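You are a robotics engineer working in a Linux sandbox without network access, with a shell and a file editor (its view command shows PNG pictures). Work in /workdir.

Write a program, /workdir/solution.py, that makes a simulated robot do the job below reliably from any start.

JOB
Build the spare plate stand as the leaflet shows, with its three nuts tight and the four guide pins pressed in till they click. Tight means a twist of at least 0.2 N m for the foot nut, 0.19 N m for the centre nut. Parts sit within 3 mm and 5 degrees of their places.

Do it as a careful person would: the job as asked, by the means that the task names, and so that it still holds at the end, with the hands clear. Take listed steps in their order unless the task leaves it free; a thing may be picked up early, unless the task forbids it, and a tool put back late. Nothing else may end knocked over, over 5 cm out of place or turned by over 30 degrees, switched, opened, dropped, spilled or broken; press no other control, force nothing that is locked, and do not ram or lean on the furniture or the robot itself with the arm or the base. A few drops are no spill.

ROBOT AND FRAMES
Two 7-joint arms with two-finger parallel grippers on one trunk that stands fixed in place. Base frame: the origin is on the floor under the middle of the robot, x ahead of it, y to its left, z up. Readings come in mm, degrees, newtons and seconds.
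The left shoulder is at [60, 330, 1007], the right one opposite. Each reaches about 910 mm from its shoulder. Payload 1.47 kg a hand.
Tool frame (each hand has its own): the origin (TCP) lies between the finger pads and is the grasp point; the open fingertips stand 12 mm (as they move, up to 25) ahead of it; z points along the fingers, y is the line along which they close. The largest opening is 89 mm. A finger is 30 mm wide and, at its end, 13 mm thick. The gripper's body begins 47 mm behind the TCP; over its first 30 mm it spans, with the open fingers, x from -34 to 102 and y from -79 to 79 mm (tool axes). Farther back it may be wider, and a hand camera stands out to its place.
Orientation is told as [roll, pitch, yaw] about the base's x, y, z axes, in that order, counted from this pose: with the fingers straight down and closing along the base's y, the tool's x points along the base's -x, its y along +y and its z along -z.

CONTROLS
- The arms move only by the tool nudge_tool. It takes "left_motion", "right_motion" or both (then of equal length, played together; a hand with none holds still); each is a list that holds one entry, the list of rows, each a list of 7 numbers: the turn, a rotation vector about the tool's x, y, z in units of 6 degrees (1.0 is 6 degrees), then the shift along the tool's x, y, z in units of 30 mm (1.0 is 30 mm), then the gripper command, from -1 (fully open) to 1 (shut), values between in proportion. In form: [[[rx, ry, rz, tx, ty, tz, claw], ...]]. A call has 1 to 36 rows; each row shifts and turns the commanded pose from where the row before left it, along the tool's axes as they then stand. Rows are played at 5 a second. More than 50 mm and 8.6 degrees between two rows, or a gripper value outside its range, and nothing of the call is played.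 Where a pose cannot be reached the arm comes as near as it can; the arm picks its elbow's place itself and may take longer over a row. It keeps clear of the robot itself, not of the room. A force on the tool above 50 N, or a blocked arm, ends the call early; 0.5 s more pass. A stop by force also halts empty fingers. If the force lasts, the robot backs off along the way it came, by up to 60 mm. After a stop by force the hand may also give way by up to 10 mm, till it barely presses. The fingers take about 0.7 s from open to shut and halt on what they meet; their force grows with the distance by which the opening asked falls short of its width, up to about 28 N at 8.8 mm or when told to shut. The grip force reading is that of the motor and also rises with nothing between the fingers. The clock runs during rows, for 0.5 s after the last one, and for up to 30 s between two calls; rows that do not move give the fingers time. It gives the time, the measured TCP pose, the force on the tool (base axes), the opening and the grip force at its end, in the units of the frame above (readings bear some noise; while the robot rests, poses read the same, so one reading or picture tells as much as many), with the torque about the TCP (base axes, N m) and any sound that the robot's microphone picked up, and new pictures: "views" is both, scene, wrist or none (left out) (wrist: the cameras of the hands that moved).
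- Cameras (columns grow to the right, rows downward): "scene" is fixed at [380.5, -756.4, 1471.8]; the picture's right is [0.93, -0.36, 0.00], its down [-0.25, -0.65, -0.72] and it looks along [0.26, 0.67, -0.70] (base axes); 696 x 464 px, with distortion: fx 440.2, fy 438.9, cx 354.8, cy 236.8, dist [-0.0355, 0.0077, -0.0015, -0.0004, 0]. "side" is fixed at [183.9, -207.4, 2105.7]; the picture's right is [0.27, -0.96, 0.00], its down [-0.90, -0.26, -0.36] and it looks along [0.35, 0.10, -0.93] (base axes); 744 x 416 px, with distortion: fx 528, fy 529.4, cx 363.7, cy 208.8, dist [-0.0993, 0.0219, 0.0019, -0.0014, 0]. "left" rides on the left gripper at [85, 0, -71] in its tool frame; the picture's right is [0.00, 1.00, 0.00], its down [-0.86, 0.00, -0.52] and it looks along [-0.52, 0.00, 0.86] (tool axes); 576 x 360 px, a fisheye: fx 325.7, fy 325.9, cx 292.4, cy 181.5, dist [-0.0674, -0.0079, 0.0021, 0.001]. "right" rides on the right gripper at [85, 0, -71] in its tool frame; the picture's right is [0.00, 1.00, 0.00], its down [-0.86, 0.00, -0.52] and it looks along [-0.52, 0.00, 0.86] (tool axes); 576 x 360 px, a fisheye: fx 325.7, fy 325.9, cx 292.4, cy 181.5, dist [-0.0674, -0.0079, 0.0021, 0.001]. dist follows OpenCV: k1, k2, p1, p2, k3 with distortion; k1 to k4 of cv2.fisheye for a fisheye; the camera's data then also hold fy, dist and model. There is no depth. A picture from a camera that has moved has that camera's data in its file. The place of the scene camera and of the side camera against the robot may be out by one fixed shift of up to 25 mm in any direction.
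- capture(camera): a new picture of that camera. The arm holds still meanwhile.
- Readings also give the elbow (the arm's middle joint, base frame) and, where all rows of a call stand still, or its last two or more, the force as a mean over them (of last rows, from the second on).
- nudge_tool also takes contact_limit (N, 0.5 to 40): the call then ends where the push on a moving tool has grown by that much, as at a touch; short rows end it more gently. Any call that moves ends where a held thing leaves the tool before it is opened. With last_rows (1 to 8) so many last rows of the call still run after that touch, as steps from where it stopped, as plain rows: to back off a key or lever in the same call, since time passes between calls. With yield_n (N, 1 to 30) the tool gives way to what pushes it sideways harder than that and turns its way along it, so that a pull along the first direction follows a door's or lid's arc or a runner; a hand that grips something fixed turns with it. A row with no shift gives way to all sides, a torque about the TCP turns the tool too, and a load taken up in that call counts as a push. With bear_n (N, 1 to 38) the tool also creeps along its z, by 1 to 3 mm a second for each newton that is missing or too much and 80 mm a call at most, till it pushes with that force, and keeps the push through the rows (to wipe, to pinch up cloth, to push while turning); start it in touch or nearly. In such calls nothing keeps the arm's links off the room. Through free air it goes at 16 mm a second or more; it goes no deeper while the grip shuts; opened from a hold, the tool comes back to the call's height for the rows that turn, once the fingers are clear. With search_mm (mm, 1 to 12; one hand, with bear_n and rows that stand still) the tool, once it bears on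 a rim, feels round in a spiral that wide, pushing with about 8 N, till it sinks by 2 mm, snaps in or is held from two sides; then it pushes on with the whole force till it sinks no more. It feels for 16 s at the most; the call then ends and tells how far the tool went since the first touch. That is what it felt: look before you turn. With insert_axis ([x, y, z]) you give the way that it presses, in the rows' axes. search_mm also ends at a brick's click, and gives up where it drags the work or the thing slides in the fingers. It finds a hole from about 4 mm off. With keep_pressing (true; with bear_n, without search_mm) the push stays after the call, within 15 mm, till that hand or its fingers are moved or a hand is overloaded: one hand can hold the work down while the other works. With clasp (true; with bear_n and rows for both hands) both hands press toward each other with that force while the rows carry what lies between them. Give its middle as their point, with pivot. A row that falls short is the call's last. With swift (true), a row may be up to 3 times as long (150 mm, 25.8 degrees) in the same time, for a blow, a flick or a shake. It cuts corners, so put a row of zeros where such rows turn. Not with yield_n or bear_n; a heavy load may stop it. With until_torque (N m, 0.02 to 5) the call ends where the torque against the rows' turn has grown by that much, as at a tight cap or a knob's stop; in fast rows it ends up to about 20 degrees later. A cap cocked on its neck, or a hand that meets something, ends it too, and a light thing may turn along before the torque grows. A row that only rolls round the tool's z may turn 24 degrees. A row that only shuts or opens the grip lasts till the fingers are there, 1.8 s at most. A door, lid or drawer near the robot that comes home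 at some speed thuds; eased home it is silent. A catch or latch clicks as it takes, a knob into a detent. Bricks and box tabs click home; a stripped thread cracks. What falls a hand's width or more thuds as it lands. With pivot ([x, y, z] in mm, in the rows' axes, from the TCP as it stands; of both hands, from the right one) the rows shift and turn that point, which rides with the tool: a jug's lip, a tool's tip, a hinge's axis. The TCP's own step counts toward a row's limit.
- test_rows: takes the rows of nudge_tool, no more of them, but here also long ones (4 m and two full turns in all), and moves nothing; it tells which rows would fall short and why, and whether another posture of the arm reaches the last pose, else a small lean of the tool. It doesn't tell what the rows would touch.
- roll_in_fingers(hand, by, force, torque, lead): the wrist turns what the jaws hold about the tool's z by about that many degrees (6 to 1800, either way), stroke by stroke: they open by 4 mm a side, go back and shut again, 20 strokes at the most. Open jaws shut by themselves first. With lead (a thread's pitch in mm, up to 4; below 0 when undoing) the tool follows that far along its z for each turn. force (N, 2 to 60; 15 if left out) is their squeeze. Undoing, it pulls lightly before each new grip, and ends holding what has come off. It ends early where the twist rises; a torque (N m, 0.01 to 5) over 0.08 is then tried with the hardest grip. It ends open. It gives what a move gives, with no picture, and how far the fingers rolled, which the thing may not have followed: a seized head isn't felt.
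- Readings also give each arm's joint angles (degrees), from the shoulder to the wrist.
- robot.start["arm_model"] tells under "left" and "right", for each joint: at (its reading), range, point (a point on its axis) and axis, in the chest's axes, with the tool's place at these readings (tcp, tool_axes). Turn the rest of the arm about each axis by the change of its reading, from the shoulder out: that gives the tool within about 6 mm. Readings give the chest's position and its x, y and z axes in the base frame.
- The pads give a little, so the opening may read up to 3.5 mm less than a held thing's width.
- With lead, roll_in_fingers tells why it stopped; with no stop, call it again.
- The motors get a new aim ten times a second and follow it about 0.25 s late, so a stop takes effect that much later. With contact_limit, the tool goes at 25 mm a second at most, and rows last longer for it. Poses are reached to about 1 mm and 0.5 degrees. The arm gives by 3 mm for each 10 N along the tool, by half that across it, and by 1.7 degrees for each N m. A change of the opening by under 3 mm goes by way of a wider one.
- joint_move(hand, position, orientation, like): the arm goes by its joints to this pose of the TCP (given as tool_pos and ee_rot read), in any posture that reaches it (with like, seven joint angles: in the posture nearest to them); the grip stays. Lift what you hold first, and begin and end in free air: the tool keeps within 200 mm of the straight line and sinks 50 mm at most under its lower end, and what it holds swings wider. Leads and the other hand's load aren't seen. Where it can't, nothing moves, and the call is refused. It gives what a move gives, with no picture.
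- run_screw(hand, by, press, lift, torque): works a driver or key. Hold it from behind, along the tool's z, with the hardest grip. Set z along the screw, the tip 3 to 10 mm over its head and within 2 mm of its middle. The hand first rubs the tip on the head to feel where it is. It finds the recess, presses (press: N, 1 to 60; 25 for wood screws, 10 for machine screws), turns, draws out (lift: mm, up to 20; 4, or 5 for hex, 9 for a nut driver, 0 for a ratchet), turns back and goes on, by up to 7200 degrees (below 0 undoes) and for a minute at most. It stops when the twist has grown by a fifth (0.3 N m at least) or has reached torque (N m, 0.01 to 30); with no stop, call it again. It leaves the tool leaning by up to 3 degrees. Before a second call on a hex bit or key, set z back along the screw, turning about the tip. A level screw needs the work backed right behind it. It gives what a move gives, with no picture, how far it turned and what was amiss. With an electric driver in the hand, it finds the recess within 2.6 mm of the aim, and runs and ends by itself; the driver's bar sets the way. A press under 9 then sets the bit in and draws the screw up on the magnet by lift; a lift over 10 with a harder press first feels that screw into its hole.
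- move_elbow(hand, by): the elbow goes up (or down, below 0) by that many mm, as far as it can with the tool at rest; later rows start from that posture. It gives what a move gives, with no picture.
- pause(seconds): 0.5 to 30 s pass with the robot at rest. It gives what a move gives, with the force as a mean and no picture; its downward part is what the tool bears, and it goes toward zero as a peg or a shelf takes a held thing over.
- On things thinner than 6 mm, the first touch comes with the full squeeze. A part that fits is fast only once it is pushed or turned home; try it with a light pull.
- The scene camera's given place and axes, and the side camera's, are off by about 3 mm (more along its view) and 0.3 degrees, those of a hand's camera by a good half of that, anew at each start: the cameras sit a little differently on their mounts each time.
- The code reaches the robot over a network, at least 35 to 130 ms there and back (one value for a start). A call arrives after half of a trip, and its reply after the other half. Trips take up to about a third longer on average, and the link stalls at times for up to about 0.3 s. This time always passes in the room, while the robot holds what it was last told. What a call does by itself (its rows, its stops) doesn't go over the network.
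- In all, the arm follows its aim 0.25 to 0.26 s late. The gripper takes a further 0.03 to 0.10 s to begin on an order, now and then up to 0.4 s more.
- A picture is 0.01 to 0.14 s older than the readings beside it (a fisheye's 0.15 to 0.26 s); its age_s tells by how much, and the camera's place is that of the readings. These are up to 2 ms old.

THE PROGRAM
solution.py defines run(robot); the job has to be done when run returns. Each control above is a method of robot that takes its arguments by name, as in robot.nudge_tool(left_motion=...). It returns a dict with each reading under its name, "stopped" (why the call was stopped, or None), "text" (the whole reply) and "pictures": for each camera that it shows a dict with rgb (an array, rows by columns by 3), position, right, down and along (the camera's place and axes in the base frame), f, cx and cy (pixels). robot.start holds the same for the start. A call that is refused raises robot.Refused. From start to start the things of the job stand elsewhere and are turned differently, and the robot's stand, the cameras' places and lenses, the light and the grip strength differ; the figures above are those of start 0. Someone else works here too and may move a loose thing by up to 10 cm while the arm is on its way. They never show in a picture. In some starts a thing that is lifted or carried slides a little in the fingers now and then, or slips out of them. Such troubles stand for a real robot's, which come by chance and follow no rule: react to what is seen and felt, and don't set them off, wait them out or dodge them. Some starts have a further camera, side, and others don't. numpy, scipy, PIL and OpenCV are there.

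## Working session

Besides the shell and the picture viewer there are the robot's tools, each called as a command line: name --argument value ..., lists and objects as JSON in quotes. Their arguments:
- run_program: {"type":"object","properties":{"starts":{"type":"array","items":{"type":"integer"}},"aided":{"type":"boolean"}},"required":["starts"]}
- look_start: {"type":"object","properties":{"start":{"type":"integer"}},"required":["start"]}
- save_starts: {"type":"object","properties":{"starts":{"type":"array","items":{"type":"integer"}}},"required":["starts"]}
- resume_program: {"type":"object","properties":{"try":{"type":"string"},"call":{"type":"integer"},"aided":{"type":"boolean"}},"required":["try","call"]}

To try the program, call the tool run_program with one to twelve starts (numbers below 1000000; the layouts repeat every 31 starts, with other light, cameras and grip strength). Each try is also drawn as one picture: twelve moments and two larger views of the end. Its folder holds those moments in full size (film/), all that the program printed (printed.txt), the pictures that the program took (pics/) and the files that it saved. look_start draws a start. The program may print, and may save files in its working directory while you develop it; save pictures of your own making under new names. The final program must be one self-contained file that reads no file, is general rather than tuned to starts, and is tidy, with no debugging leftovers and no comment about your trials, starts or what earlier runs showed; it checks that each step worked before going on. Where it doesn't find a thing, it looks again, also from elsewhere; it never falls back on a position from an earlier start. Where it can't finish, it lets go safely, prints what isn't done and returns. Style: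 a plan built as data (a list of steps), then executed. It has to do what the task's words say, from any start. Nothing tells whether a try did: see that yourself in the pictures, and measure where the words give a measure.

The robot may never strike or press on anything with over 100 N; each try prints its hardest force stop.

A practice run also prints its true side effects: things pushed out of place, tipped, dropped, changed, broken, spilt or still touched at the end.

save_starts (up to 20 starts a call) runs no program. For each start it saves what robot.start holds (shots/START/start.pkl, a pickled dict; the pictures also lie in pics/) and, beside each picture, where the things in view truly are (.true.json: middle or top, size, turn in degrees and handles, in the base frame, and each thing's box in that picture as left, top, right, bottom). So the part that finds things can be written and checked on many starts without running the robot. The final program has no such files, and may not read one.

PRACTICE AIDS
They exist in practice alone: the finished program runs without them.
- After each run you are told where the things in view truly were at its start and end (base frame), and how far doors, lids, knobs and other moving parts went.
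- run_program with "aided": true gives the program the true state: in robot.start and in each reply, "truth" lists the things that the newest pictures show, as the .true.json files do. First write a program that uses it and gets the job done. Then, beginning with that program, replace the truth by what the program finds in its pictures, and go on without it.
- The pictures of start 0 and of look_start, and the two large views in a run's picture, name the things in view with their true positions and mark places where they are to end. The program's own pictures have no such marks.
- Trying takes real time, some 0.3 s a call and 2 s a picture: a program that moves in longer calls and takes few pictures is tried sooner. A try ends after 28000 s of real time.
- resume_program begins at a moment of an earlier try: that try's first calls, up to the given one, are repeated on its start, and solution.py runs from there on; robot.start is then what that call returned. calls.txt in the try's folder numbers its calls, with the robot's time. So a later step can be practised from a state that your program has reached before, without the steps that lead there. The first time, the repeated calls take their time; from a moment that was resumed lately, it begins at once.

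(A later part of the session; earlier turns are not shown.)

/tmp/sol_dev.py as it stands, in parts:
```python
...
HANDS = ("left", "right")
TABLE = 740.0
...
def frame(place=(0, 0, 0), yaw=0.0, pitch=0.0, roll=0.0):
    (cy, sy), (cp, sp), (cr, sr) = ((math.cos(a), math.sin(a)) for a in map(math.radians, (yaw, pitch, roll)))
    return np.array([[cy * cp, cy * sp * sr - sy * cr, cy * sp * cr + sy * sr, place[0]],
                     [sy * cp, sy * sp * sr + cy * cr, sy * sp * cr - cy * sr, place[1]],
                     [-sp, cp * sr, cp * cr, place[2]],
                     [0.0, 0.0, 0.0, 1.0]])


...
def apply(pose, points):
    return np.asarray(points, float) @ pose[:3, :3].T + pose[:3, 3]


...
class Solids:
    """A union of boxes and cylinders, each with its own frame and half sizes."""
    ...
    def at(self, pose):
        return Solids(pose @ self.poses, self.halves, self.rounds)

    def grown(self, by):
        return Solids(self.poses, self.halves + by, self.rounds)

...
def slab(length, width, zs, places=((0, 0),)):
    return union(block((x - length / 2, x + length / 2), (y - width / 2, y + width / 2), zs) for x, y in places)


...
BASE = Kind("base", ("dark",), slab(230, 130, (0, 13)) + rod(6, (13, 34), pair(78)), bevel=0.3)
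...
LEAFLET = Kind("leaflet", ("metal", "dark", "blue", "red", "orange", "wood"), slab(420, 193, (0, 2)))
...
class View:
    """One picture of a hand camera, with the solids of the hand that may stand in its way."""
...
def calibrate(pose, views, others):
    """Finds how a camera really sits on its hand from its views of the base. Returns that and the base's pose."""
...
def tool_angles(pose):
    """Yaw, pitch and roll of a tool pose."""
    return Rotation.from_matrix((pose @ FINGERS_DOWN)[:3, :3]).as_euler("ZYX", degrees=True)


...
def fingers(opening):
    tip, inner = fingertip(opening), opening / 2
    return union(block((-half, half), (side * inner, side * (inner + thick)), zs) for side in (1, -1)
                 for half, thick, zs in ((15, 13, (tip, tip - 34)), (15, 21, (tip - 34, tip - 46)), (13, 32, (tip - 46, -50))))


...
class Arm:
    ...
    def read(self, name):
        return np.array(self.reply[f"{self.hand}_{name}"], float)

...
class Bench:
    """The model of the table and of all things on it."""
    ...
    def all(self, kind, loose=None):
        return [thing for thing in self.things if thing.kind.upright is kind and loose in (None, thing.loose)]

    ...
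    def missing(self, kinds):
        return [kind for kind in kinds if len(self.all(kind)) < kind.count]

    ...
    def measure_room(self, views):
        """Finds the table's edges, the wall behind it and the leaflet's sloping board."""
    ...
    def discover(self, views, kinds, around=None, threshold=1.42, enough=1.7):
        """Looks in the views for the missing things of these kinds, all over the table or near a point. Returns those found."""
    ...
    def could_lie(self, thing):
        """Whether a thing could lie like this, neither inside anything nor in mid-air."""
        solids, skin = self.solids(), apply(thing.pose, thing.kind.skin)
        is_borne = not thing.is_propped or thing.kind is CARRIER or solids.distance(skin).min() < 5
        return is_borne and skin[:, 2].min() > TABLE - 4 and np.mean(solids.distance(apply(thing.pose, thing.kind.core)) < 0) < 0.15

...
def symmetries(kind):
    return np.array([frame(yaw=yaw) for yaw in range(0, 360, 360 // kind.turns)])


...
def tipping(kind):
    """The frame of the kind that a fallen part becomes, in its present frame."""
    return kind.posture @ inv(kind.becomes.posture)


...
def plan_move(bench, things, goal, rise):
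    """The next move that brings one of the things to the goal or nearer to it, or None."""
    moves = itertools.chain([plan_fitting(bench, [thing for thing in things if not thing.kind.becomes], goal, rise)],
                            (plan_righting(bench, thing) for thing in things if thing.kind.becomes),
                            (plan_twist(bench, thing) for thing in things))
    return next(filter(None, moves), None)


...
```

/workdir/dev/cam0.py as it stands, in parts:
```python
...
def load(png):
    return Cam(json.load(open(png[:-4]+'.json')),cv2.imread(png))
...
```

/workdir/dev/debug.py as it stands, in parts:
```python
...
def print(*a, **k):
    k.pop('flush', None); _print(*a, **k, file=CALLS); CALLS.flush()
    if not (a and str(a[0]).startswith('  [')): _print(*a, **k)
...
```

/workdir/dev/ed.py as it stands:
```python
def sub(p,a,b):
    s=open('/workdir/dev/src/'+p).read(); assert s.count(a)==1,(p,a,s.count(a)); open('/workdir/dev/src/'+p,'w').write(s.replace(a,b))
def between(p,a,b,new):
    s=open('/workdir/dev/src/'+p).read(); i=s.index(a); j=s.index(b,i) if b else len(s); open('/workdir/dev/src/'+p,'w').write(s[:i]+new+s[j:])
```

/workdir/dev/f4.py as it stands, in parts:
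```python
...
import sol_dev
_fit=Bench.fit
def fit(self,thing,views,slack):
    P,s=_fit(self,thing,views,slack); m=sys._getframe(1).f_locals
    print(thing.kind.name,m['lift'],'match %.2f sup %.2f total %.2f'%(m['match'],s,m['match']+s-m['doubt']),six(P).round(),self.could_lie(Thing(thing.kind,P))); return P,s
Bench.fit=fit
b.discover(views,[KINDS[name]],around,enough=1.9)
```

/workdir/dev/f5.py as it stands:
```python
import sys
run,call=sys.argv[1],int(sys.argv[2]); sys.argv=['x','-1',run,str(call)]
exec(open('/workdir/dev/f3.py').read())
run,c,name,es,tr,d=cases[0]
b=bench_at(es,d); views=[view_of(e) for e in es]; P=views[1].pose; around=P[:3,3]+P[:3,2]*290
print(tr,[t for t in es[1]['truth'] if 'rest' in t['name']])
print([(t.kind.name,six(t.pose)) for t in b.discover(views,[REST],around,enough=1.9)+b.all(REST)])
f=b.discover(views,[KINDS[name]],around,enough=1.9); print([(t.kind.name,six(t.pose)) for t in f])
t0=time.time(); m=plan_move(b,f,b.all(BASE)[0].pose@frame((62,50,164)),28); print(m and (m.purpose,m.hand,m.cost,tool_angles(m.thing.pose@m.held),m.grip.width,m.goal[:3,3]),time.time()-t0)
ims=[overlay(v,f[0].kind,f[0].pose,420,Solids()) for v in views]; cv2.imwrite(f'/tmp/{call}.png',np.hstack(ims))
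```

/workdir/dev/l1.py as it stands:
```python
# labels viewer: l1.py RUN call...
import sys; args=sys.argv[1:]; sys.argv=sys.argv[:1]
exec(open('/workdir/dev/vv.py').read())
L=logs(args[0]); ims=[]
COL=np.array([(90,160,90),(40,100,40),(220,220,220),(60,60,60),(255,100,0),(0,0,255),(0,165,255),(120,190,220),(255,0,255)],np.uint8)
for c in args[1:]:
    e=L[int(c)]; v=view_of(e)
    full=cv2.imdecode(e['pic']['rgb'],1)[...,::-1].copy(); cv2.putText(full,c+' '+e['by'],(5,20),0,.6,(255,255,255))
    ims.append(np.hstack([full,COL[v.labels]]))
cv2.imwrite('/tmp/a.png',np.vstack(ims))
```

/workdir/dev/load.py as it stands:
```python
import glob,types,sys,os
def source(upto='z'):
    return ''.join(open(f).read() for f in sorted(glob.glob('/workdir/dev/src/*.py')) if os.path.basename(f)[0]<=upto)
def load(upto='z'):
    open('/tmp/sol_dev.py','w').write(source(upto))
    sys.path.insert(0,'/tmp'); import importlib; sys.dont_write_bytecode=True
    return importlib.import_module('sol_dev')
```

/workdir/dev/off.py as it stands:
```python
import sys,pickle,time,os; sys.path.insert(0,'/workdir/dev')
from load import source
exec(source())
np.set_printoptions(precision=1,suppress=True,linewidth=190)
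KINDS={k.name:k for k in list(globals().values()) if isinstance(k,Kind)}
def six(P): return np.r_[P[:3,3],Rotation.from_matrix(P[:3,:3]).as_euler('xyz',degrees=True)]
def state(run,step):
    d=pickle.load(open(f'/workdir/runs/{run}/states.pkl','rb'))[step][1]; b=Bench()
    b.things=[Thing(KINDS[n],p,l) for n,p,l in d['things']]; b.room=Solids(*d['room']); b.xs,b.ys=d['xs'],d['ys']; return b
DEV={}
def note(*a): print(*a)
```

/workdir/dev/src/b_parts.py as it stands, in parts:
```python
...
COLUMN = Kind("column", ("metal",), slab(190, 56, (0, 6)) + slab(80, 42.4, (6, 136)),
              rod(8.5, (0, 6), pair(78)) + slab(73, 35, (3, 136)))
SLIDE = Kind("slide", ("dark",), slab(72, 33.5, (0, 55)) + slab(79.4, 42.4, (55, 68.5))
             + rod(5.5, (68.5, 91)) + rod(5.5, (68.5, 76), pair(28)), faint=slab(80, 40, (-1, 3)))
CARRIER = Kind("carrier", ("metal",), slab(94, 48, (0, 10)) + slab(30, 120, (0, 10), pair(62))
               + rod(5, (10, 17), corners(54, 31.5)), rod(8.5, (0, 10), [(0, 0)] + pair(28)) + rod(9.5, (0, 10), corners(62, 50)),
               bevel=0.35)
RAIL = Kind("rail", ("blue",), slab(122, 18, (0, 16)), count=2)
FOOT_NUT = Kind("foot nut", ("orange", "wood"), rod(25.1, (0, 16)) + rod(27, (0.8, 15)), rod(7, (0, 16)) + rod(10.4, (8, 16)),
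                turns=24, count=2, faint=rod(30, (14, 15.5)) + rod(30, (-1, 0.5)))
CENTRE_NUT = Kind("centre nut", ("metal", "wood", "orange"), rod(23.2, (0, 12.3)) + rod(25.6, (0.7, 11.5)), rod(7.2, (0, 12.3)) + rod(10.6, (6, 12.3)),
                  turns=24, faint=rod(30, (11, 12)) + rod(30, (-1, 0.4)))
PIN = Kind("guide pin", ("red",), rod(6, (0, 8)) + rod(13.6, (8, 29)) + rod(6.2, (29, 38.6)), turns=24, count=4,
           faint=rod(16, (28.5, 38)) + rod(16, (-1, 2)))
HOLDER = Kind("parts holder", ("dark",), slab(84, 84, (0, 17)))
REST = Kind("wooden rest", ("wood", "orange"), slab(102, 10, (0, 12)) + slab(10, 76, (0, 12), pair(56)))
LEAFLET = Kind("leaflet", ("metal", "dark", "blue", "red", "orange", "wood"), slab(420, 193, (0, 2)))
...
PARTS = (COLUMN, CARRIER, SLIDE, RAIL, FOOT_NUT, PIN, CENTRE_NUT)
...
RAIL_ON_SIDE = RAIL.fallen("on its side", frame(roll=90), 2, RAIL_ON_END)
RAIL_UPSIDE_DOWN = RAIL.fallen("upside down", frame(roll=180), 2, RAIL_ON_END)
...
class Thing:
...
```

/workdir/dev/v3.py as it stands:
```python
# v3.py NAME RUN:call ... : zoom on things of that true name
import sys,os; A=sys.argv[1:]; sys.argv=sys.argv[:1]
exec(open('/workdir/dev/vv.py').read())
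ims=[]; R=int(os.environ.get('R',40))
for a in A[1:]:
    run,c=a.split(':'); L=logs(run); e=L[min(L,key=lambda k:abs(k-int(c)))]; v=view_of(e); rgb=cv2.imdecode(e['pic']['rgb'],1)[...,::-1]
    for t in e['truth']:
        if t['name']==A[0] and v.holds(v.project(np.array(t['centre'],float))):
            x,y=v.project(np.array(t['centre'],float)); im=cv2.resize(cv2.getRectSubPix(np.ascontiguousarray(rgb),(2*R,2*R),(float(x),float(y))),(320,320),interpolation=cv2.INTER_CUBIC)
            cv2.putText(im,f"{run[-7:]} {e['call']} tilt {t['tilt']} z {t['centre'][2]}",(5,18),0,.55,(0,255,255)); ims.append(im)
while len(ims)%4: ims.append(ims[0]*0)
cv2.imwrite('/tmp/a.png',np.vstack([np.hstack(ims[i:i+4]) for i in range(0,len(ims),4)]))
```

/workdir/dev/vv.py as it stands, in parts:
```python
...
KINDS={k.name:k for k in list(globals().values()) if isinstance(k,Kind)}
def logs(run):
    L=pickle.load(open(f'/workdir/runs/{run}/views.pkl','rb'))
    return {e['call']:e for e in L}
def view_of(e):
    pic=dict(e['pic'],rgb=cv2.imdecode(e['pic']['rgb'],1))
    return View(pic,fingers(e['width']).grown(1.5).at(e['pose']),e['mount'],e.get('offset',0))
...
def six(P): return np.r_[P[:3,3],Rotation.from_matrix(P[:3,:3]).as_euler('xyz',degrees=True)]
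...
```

View /tmp/a.png

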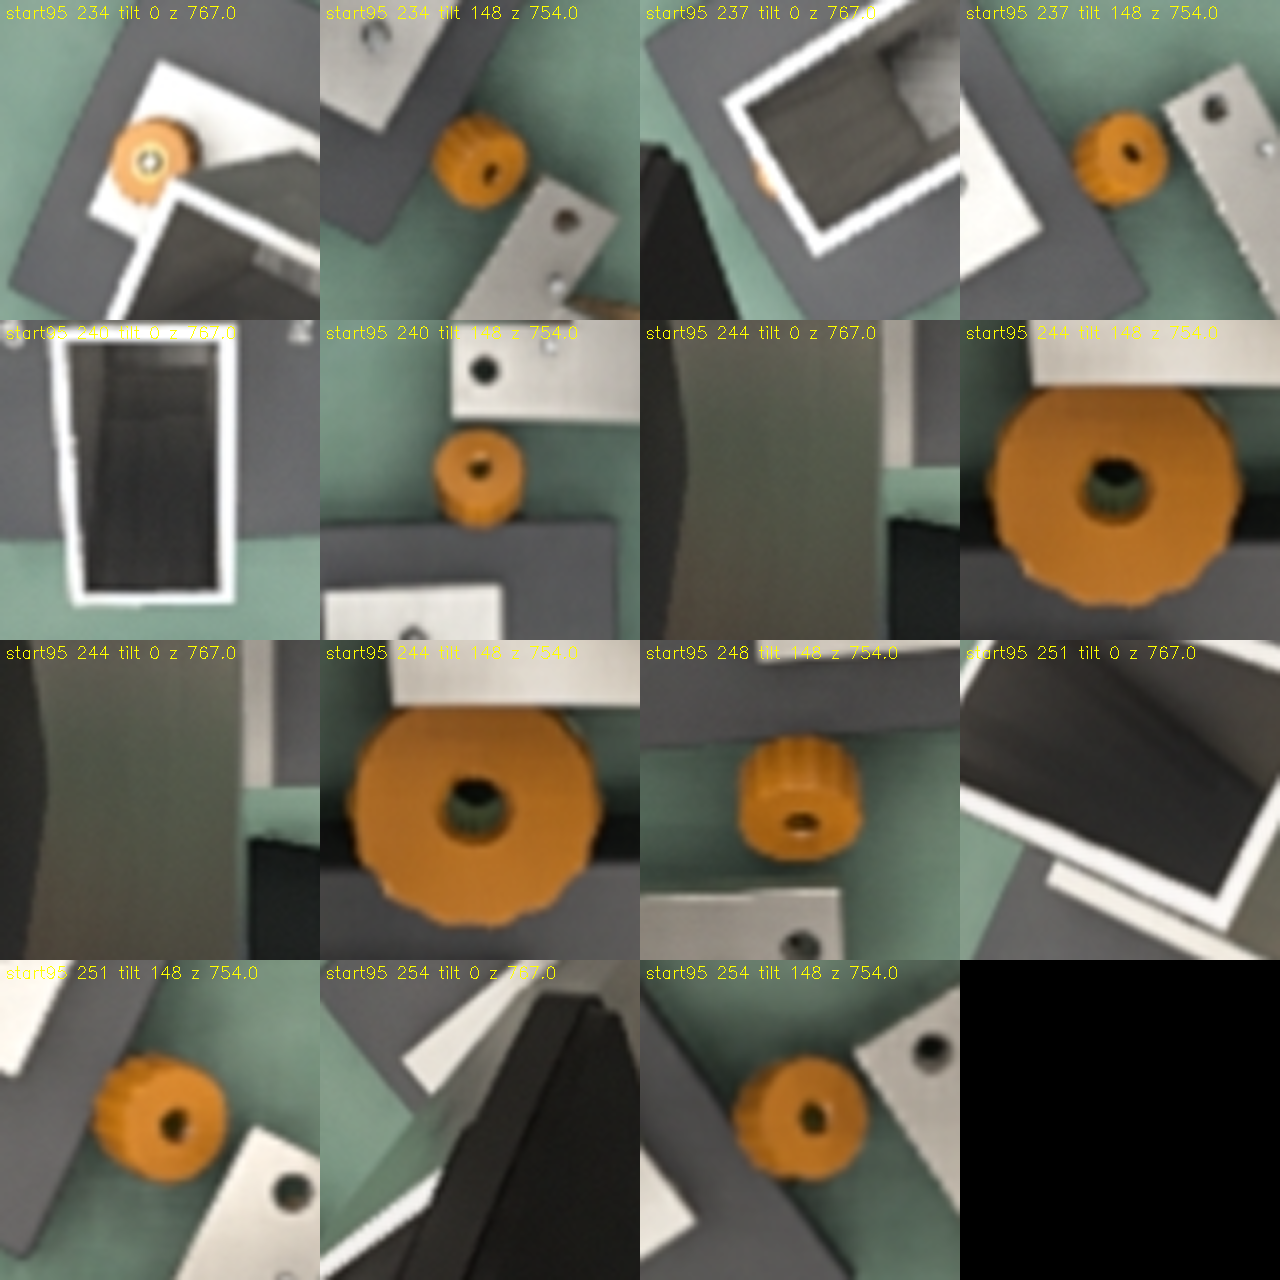

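```bash
cd /workdir; export OMP_NUM_THREADS=1; awk '$1=="[821"||$1=="[818"{f=1} f' runs/032_start77/trace.txt | grep "^  \[" | head -14 | cut -c1-200; python - <<'EOF'
import pickle,numpy as np
L=pickle.load(open('/workdir/runs/032_start77/views.pkl','rb'))
for e in L:
    if 810<e['call']<850: print(e['call'],e['by'],[(t['centre'],t['yaw'],t['tilt']) for t in e['truth'] if t['name']=='guide pin' and t['tilt']>5 or 'rest' in t['name']])
EOF
R=60 python dev/v3.py 'wooden rest' 032_start77:{815,818,821,824} 031_start88:{825,828,831,834}
```

```text
  [821 1735] fit examine confirm guide pin [ 528.69 -137.59  908.25   -0.     -0.01   89.72] change [ 0.01 -0.23 -0.06  0.01 -0.   -0.  ] sup 0.25
  [821 1735] confirm guide pin 0.25 0.24 [ 0.  0. nan]
  [821 1735] discover examine 3 ['guide pin'] -> guide pin lying down [ 574. -265.  740.    0.    0.  -72.] cpu 5.19
  [821 1735] plan fit right guide pin [ 573.41 -570.79  740.      0.      0.      0.  ] lean -10.0 cost 2.15 goal [ 528.69 -137.36  904.31] cpu 0.25
  [824 1745] fit still_there fit guide pin [ 573.62 -571.07  740.      0.      0.      0.  ] change [ 0.21 -0.28  0.    0.    0.    0.  ] sup 1.0
  [828 1749] fit still_there fit guide pin [ 573.77 -571.38  740.      0.      0.      0.  ] change [ 0.14 -0.31  0.    0.    0.    0.  ] sup 1.0
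  [832 1753] fit carry_out take guide pin [ 574.29 -570.85  740.01    0.38   -0.31   -0.18] change [ 0.23  0.01  0.01 -0.04 -0.07  0.  ] sup 0.85
  [837 1761] load guide pin change [-0.08  0.01 -0.19  0.    0.02 -0.  ] sup 1.0 mid [ 527.84 -136.87  952.73] ([528.0, -136.0, 953.0], 140.0, 1)
  [837 1761] stand 0.81 [-0.26  0.06 -0.01  0.   -0.    0.55]
  [837 1761] fit take_aim sight_stand carrier [578.83 -75.84 902.26   0.     0.01  90.42] change [-0.09  0.03 -0.04 -0.    0.    0.14] sup 0.96
  [840 1763] load guide pin change [-0.06  0.03 -0.09 -0.    0.02 -0.  ] sup 0.9 mid [ 528.88 -137.49  941.02] ([529.0, -137.0, 941.0], 140.0, 0)
  [840 1763] stand 0.77 [ 0.04 -0.15  0.01  0.    0.   -0.12]
  [840 1763] fit take_aim sight_stand carrier [578.91 -75.82 902.23   0.     0.01  90.44] change [-0.08 -0.01 -0.03 -0.    0.    0.14] sup 0.96
  [843 1767] height 6.7
814 look_from [([574.0, -264.0, 751.0], -163.0, 90), ([582.0, -294.0, 746.0], -81.0, 0)]
817 look_from [([574.0, -264.0, 751.0], -163.0, 90), ([582.0, -294.0, 746.0], -81.0, 0)]
821 look_from [([574.0, -264.0, 751.0], -163.0, 90), ([582.0, -294.0, 746.0], -81.0, 0)]
824 approach [([574.0, -264.0, 751.0], -163.0, 90), ([582.0, -294.0, 746.0], -81.0, 0)]
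828 approach [([574.0, -264.0, 751.0], -163.0, 90), ([582.0, -294.0, 746.0], -81.0, 0)]
832 take [([574.0, -264.0, 751.0], -163.0, 90), ([582.0, -294.0, 746.0], -81.0, 0)]
837 take_aim [([574.0, -264.0, 751.0], -163.0, 90), ([582.0, -294.0, 746.0], -81.0, 0)]
840 take_aim [([574.0, -264.0, 751.0], -163.0, 90), ([582.0, -294.0, 746.0], -81.0, 0)]
```

View /tmp/a.png

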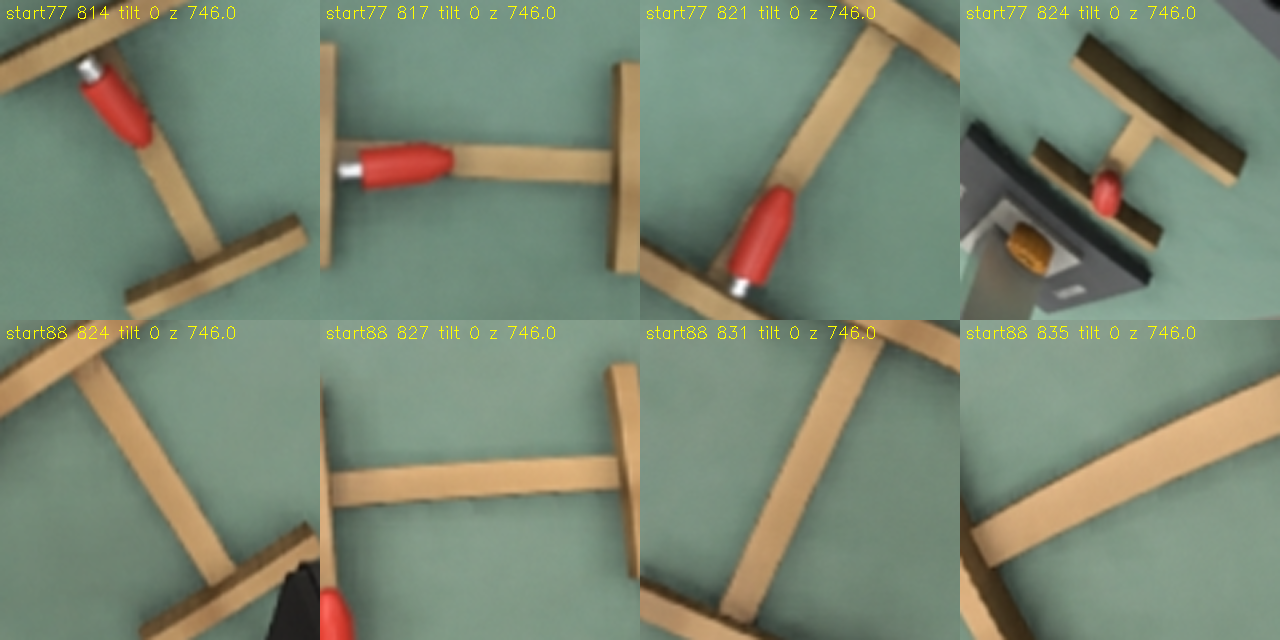

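```bash
cd /workdir; export OMP_NUM_THREADS=1; python - <<'EOF'
exec(open('dev/ed.py').read())
sub('b_parts.py','slab(102, 10, (0, 12)) + slab(10, 76','slab(102, 10, (0, 4)) + slab(10, 76')
EOF
cat > dev/s2.py <<'EOF'
# replay the survey's discovery: s2.py RUN...
import sys; A=sys.argv[1:]; sys.argv=sys.argv[:1]
exec(open('/workdir/dev/vv.py').read())
N={'column':'stand column','slide':'stand slide','carrier':'nest carrier','rail':'nest rail'}
for run in A:
    L=logs(run); S=pickle.load(open(f'/workdir/runs/{run}/states.pkl','rb')); c1,d=S[1]; c2,d2=S[2]
    b=Bench(); b.room=Solids(*d['room']); b.xs,b.ys=d['xs'],d['ys']; b.things=[Thing(KINDS[n],p,l) for n,p,l in d['things']]
    es=[L[k] for k in sorted(L) if c1<k<=c2]
    for e in es: e['mount']=d2['arms'][e['hand']][1]
    views=[view_of(e) for e in es]; t0=time.time()
    f=b.discover(views,(COLUMN, CARRIER, SLIDE, HOLDER, REST, RAIL, FOOT_NUT, PIN, CENTRE_NUT))
    tr=[t for e in es for t in e['truth']]; out=[]
    for t in f:
        mid=apply(t.pose@t.kind.posture,(0,0,t.kind.upright.height/2)); nm=t.kind.upright.name
        err=min([norm(mid-x['centre']) for x in tr if x['name']==N.get(nm,nm)] or [999])
        if err>3 or t.kind.becomes: out.append((t.kind.name,round(err,1)))
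    print(run,'missing',[k.name for k in b.missing((*PARTS,REST,HOLDER))],out,'%.0fs'%(time.time()-t0),flush=True)
EOF
cat > dev/t1.py <<'EOF'
exec(open('/workdir/dev/off.py').read())
b=state('032_start95','end'); t=[t for t in b.all(RAIL,True)][0]; print(t.kind.name,six(t.pose))
goal=b.all(CARRIER)[0].pose@frame((0,31.5,10))
for kind,pose in ((t.kind,t.pose),(RAIL_ON_SIDE,frame((627.38,306.13,740),27.97)),(RAIL_UPSIDE_DOWN,frame((500,-150,740),60))):
    t.kind,t.pose=kind,pose
    for i in range(6):
        t0=time.time(); m=plan_move(b,[t],goal,27)
        print(t.kind.name,m and (m.purpose,m.hand,round(m.cost,1),tool_angles(t.pose@m.held),six(m.goal)),'%.0fs'%(time.time()-t0),flush=True)
        if not m or m.purpose=='fit': break
        g=m.goal
        if m.purpose=='tip':
            g=max(g@symmetries(t.kind)@tipping(t.kind),key=lambda p:p[2,2]); t.kind,g[2,3]=t.kind.becomes,TABLE
        t.pose=g
EOF
(python dev/f5.py 032_start77 821; python dev/t1.py) > /tmp/o0 2>&1 & python dev/s2.py 032_start{94,74,75,93,81} 030_start{62,63,71} > /tmp/o1 2>&1; wait; cat /tmp/o0 /tmp/o1 | cut -c1-250
```

```text
Still running in the background as job /tmp/bash_jobs.1000/8f33ba8da086 (pid 5355).
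```

```bash
cat /tmp/o0 /tmp/o1 | cut -c1-250
```

```text
[{'name': 'guide pin', 'centre': [574.0, -264.0, 751.0], 'size': [14.0, 14.0, 39.0], 'yaw': -163.0, 'tilt': 90, 'foot_top_z': [744.0, 758.0]}] [{'name': 'wooden rest', 'centre': [582.0, -294.0, 746.0], 'size': [122.0, 76.0, 12.0], 'yaw': -81.0, 'tilt
[('wooden rest', array([ 581.61, -294.  ,  740.  ,    0.  ,    0.  ,   98.65])), ('wooden rest', array([ 581.61, -294.  ,  740.  ,    0.  ,    0.  ,   98.65]))]
[('guide pin lying down', array([ 574.08, -264.71,  743.75,    0.03,   -1.26,  -72.21]))]
('tip', 'right', np.float64(4.04228950496664), array([107.81, -23.74,  -0.03]), 14, array([532.21,  84.59, 759.3 ])) 2.241368055343628
<sys>:0: UserWarning: Gimbal lock detected. Setting third angle to zero since it is not possible to uniquely determine all angles.
rail on its end [537.7  -0.4 740.    0.    0.  -61.2]
rail on its end ('tip', 'right', np.float64(9.6), array([-61.2,  55. ,   0. ]), array([ 633.3, -230. ,  748. ,  -60. ,  -90. ,    0. ])) 5s
rail ('twist', 'right', np.float64(0.5), array([165.,   0.,   0.]), array([ 602.8, -177.2,  740. ,    0. ,    0. ,  -60. ])) 209s
rail ('twist', 'right', np.float64(0.5), array([165.,   0.,   0.]), array([ 602.8, -177.2,  740. ,    0. ,    0. ,  -60. ])) 188s
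rail ('twist', 'right', np.float64(0.5), array([165.,   0.,   0.]), array([ 602.8, -177.2,  740. ,    0. ,    0. ,  -60. ])) 202s
032_start94 missing ['guide pin', 'parts holder'] [] 27s
032_start74 missing ['wooden rest'] [] 19s
032_start75 missing [] [] 22s
032_start93 missing [] [] 18s
032_start81 missing [] [] 32s
030_start62 missing [] [] 21s
030_start63 missing [] [] 19s
030_start71 missing ['wooden rest'] [] 34s
```

```bash
cd /workdir; kill -- -$(cat /tmp/bash_jobs.1000/8f33ba8da086/pid); export OMP_NUM_THREADS=1; sed -i 's/^goal=.*/goal=max((b.all(CARRIER)[0].pose@frame((0,y,10)) for y in (31.5,-31.5)),key=lambda p:p[0,3])/' dev/t1.py; timeout 300 python dev/t1.py > /tmp/o0 2>&1 & python dev/l1.py 032_start94 33 36 39; cat > dev/s3.py <<'EOF'
exec(open('/workdir/dev/s2.py').read().replace("for run in A:","""_fit=Bench.fit
def fit(self,thing,views,slack):
    P,s=_fit(self,thing,views,slack); m=sys._getframe(1).f_locals
    if thing.kind.upright in (PIN,HOLDER): print(thing.kind.name,m['lift'],'match %.2f sup %.2f total %.2f'%(m['match'],s,m['match']+s-m['doubt']),six(P).round(),self.could_lie(Thing(thing.kind,P)))
    return P,s
Bench.fit=fit
for run in A:"""))
EOF
python dev/s3.py 032_start94 | head -50; wait; cat /tmp/o0
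```

```text
parts holder 0 match 0.75 sup 0.29 total 1.03 [681. 247. 740.   0.   0.   3.] False
parts holder 0 match 0.70 sup 0.36 total 1.06 [719. 189. 740.   0.   0.  25.] False
parts holder 0 match 0.69 sup 0.46 total 1.15 [683. 285. 740.   0.   0. 111.] False
guide pin 0 match 0.78 sup 0.90 total 1.68 [ 499. -395.  740.    0.    0.    0.] True
guide pin lying down 0 match 0.70 sup 0.45 total 1.13 [ 495. -403.  740.    0.    0. -122.] True
guide pin 0 match 0.61 sup 0.38 total 0.99 [525.  81. 740.   0.   0.   0.] False
guide pin 8 match 0.60 sup 0.45 total 0.96 [ 517. -412.  753.    1.    1.    0.] False
guide pin 18 match 0.64 sup 0.41 total 0.95 [ 523. -402.  761.    1.    1.    0.] False
032_start94 missing ['guide pin', 'parts holder'] [] 25s
<sys>:0: UserWarning: Gimbal lock detected. Setting third angle to zero since it is not possible to uniquely determine all angles.
rail on its end [537.7  -0.4 740.    0.    0.  -61.2]
rail on its end ('tip', 'right', np.float64(9.6), array([-61.2,  55. ,   0. ]), array([ 633.3, -230. ,  748. ,  -60. ,  -90. ,    0. ])) 4s
rail ('fit', 'left', np.float64(3.2), array([120.,  10.,   0.]), array([659.9,  74.9, 912.2,   0. ,   0. , -90.3])) 0s
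rail on its side ('tip', 'left', np.float64(2.2), array([-152.,  -10.,    0.]), array([542.5,  65.8, 801. ,  60. , -90. ,   0. ])) 3s
rail on its end ('tip', 'right', np.float64(4.6), array([-30., -25.,   0.]), array([ 633.3, -230. ,  748. ,  -60. ,  -90. ,    0. ])) 1s
rail ('fit', 'left', np.float64(3.2), array([120.,  10.,   0.]), array([659.9,  74.9, 912.2,   0. ,   0. , -90.3])) 0s
rail upside down ('tip', 'left', np.float64(2.8), array([ 60., -10.,   0.]), array([ 586., -242.,  801., -180.,   90.,    0.])) 14s
rail on its end ('tip', 'right', np.float64(4.4), array([180., -25.,   0.]), array([ 633.3, -230. ,  748. ,  -60. ,  -90. ,    0. ])) 1s
rail ('fit', 'left', np.float64(3.2), array([120.,  10.,   0.]), array([659.9,  74.9, 912.2,   0. ,   0. , -90.3])) 0s
```

View /tmp/a.png

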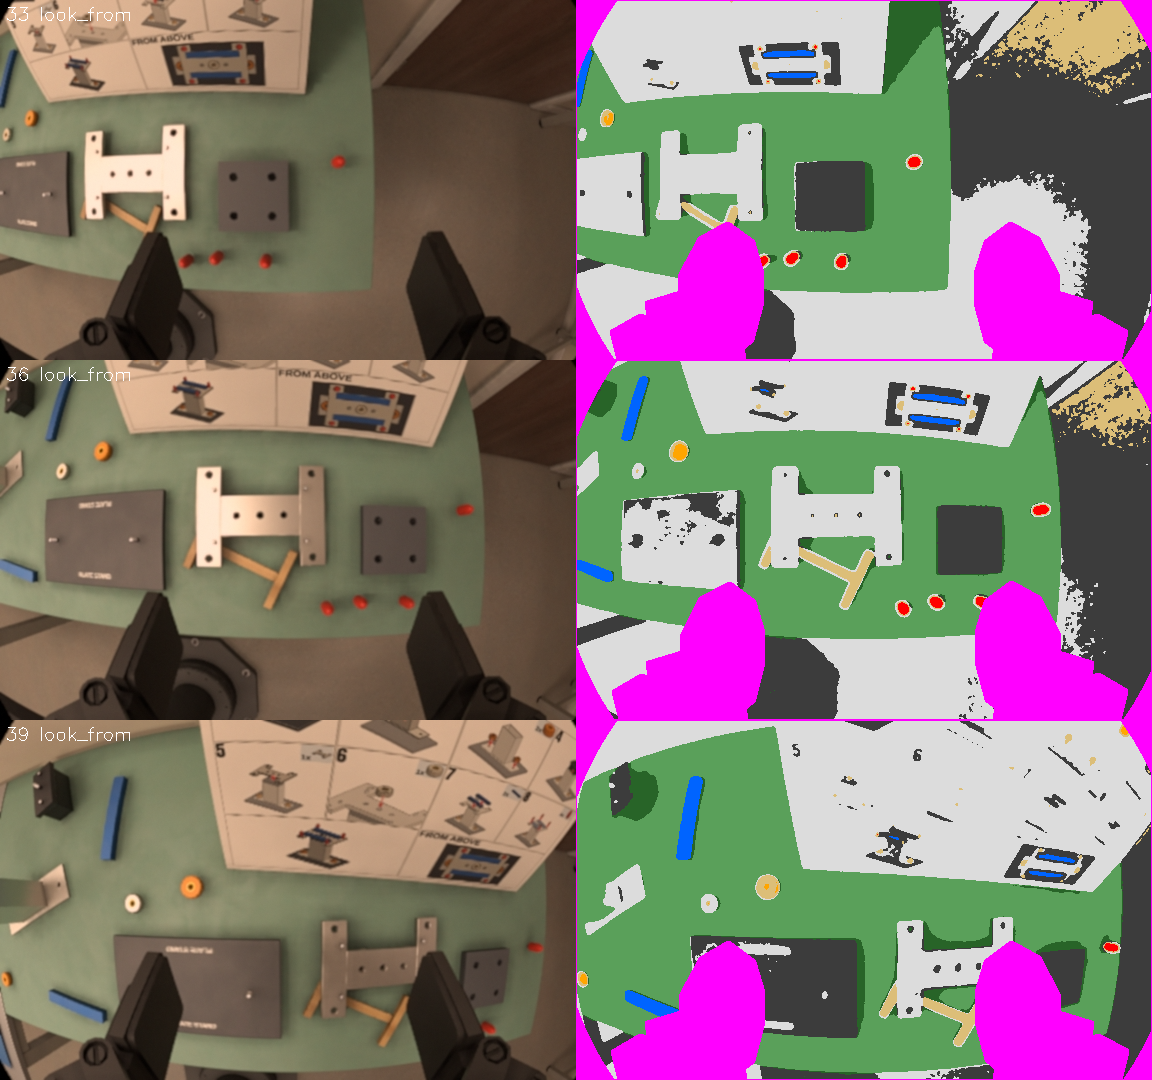

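```bash
cd /workdir; export OMP_NUM_THREADS=1; cat > dev/s4.py <<'EOF'
# replay base finding and the survey with spoilt pictures: s4.py RUN:MODE...
import sys; A=sys.argv[1:]; sys.argv=sys.argv[:1]
exec(open('/workdir/dev/vv.py').read())
N={'column':'stand column','slide':'stand slide','carrier':'nest carrier','rail':'nest rail','base':'stand base'}
rng=np.random.default_rng(0)
def spoil(rgb,mode):
    x=rgb.astype(np.float32)
    for m in mode:
        if m=='w': x=x*(1.13,1,0.87)
        if m=='c': x=x*(0.87,1,1.13)
        if m=='m': x=x*(1.06,0.95,1.06)
        if m=='d': x=x*0.6
        if m=='l': x=x*1.3
        if m=='b': x=cv2.GaussianBlur(x.astype(np.float32),(0,0),1.1)
        if m=='n': x=x+rng.normal(0,6,x.shape)
        if m=='s': g=x.mean(-1,keepdims=True); x=g+0.75*(x-g)
    return np.clip(x,0,255).astype(np.uint8)
def vw(e,mode):
    pic=dict(e['pic'],rgb=spoil(cv2.imdecode(e['pic']['rgb'],1),mode))
    return View(pic,fingers(e['width']).grown(1.5).at(e['pose']),e['mount'],e.get('offset',0))
for a in A:
    run,mode=a.split(':'); t0=time.time()
    L=logs(run); S=pickle.load(open(f'/workdir/runs/{run}/states.pkl','rb')); c1,d=S[1]; c2,d2=S[2]
    b=Bench(); first=[vw(L[k],mode) for k in sorted(L) if k<=c1]; b.measure_room(first); f=b.discover(first,[BASE])
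    es=[L[k] for k in sorted(L) if c1<k<=c2]
    for e in es: e['mount']=d2['arms'][e['hand']][1]
    views=[vw(e,mode) for e in es]
    sup=[round(float(calibrate(f[0].pose,[vw(e,mode) for e in es if e['hand']==h],Solids())[2]),2) for h in HANDS] if f else None
    f+=b.discover(views,(COLUMN, CARRIER, SLIDE, HOLDER, REST, RAIL, FOOT_NUT, PIN, CENTRE_NUT))
    tr=[t for e in es for t in e['truth']]; out=[]
    for t in f:
        mid=apply(t.pose@t.kind.posture,(0,0,t.kind.upright.height/2)); nm=t.kind.upright.name
        err=min([norm(mid-x['centre']) for x in tr if x['name']==N.get(nm,nm)] or [999])
        if err>3.5 or t.kind.becomes: out.append((t.kind.name,round(float(err),1)))
    print(a,np.round(b.xs),np.round(b.ys),'logged',np.round(d['xs']),np.round(d['ys']),'calib',sup,'missing',[k.name for k in b.missing((BASE,LEAFLET,*PARTS,HOLDER))],out,'%.0fs'%(time.time()-t0),flush=True)
EOF
timeout 560 python dev/s4.py 032_start94: 032_start93:{w,c,m,d,l,b} > /tmp/o0 2>&1 & timeout 560 python dev/s4.py 032_start93:{n,s} 032_start74:{w,l,bn} 030_start71:{c,dn} > /tmp/o1 2>&1; wait; cat /tmp/o0 /tmp/o1
```

```text
032_start94: [454. 946.] [-628.  404.] logged [456. 946.] [-390.  400.] calib [0.92, 0.91] missing [] [] 31s
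032_start93:w [456. 946.] [-622.  404.] logged [456. 946.] [-622.  402.] calib [0.97, 0.92] missing [] [] 44s
032_start93:c [456. 946.] [-622.  404.] logged [456. 946.] [-622.  402.] calib [0.97, 0.93] missing [] [] 44s
032_start93:m [456. 946.] [-622.  404.] logged [456. 946.] [-622.  402.] calib [0.97, 0.92] missing [] [] 36s
032_start93:d [456. 946.] [-622.  404.] logged [456. 946.] [-622.  402.] calib [0.96, 0.92] missing [] [] 30s
032_start93:l [456. 946.] [-622.  404.] logged [456. 946.] [-622.  402.] calib [0.98, 0.94] missing [] [] 30s
032_start93:b [456. 946.] [-622.  402.] logged [456. 946.] [-622.  402.] calib [0.94, 0.88] missing [] [] 64s
032_start93:n [456. 946.] [-622.  404.] logged [456. 946.] [-622.  402.] calib [0.95, 0.93] missing [] [] 29s
032_start93:s [454. 948.] [-624.  406.] logged [456. 946.] [-622.  402.] calib [0.96, 0.92] missing [] [] 52s
032_start74:w [ 456. 1002.] [-580.  452.] logged [456. 948.] [-578.  452.] calib [0.93, 0.97] missing [] [] 59s
032_start74:l [456. 948.] [-580.  452.] logged [456. 948.] [-578.  452.] calib [0.94, 0.98] missing [] [('wooden rest', 6.7)] 46s
032_start74:bn [456. 948.] [-580.  452.] logged [456. 948.] [-578.  452.] calib [0.89, 0.9] missing [] [('base', 3.8)] 62s
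030_start71:c [276. 794.] [-526.  504.] logged [296. 794.] [-526.  504.] calib [0.94, 0.94] missing [] [] 50s
030_start71:dn [300. 794.] [-526.  504.] logged [296. 794.] [-526.  504.] calib [0.93, 0.91] missing [] [] 46s
```

```bash
cd /workdir; cp -r dev/src dev/src_bak8; python dev/mk.py quiet
```

```text
(no output)
```

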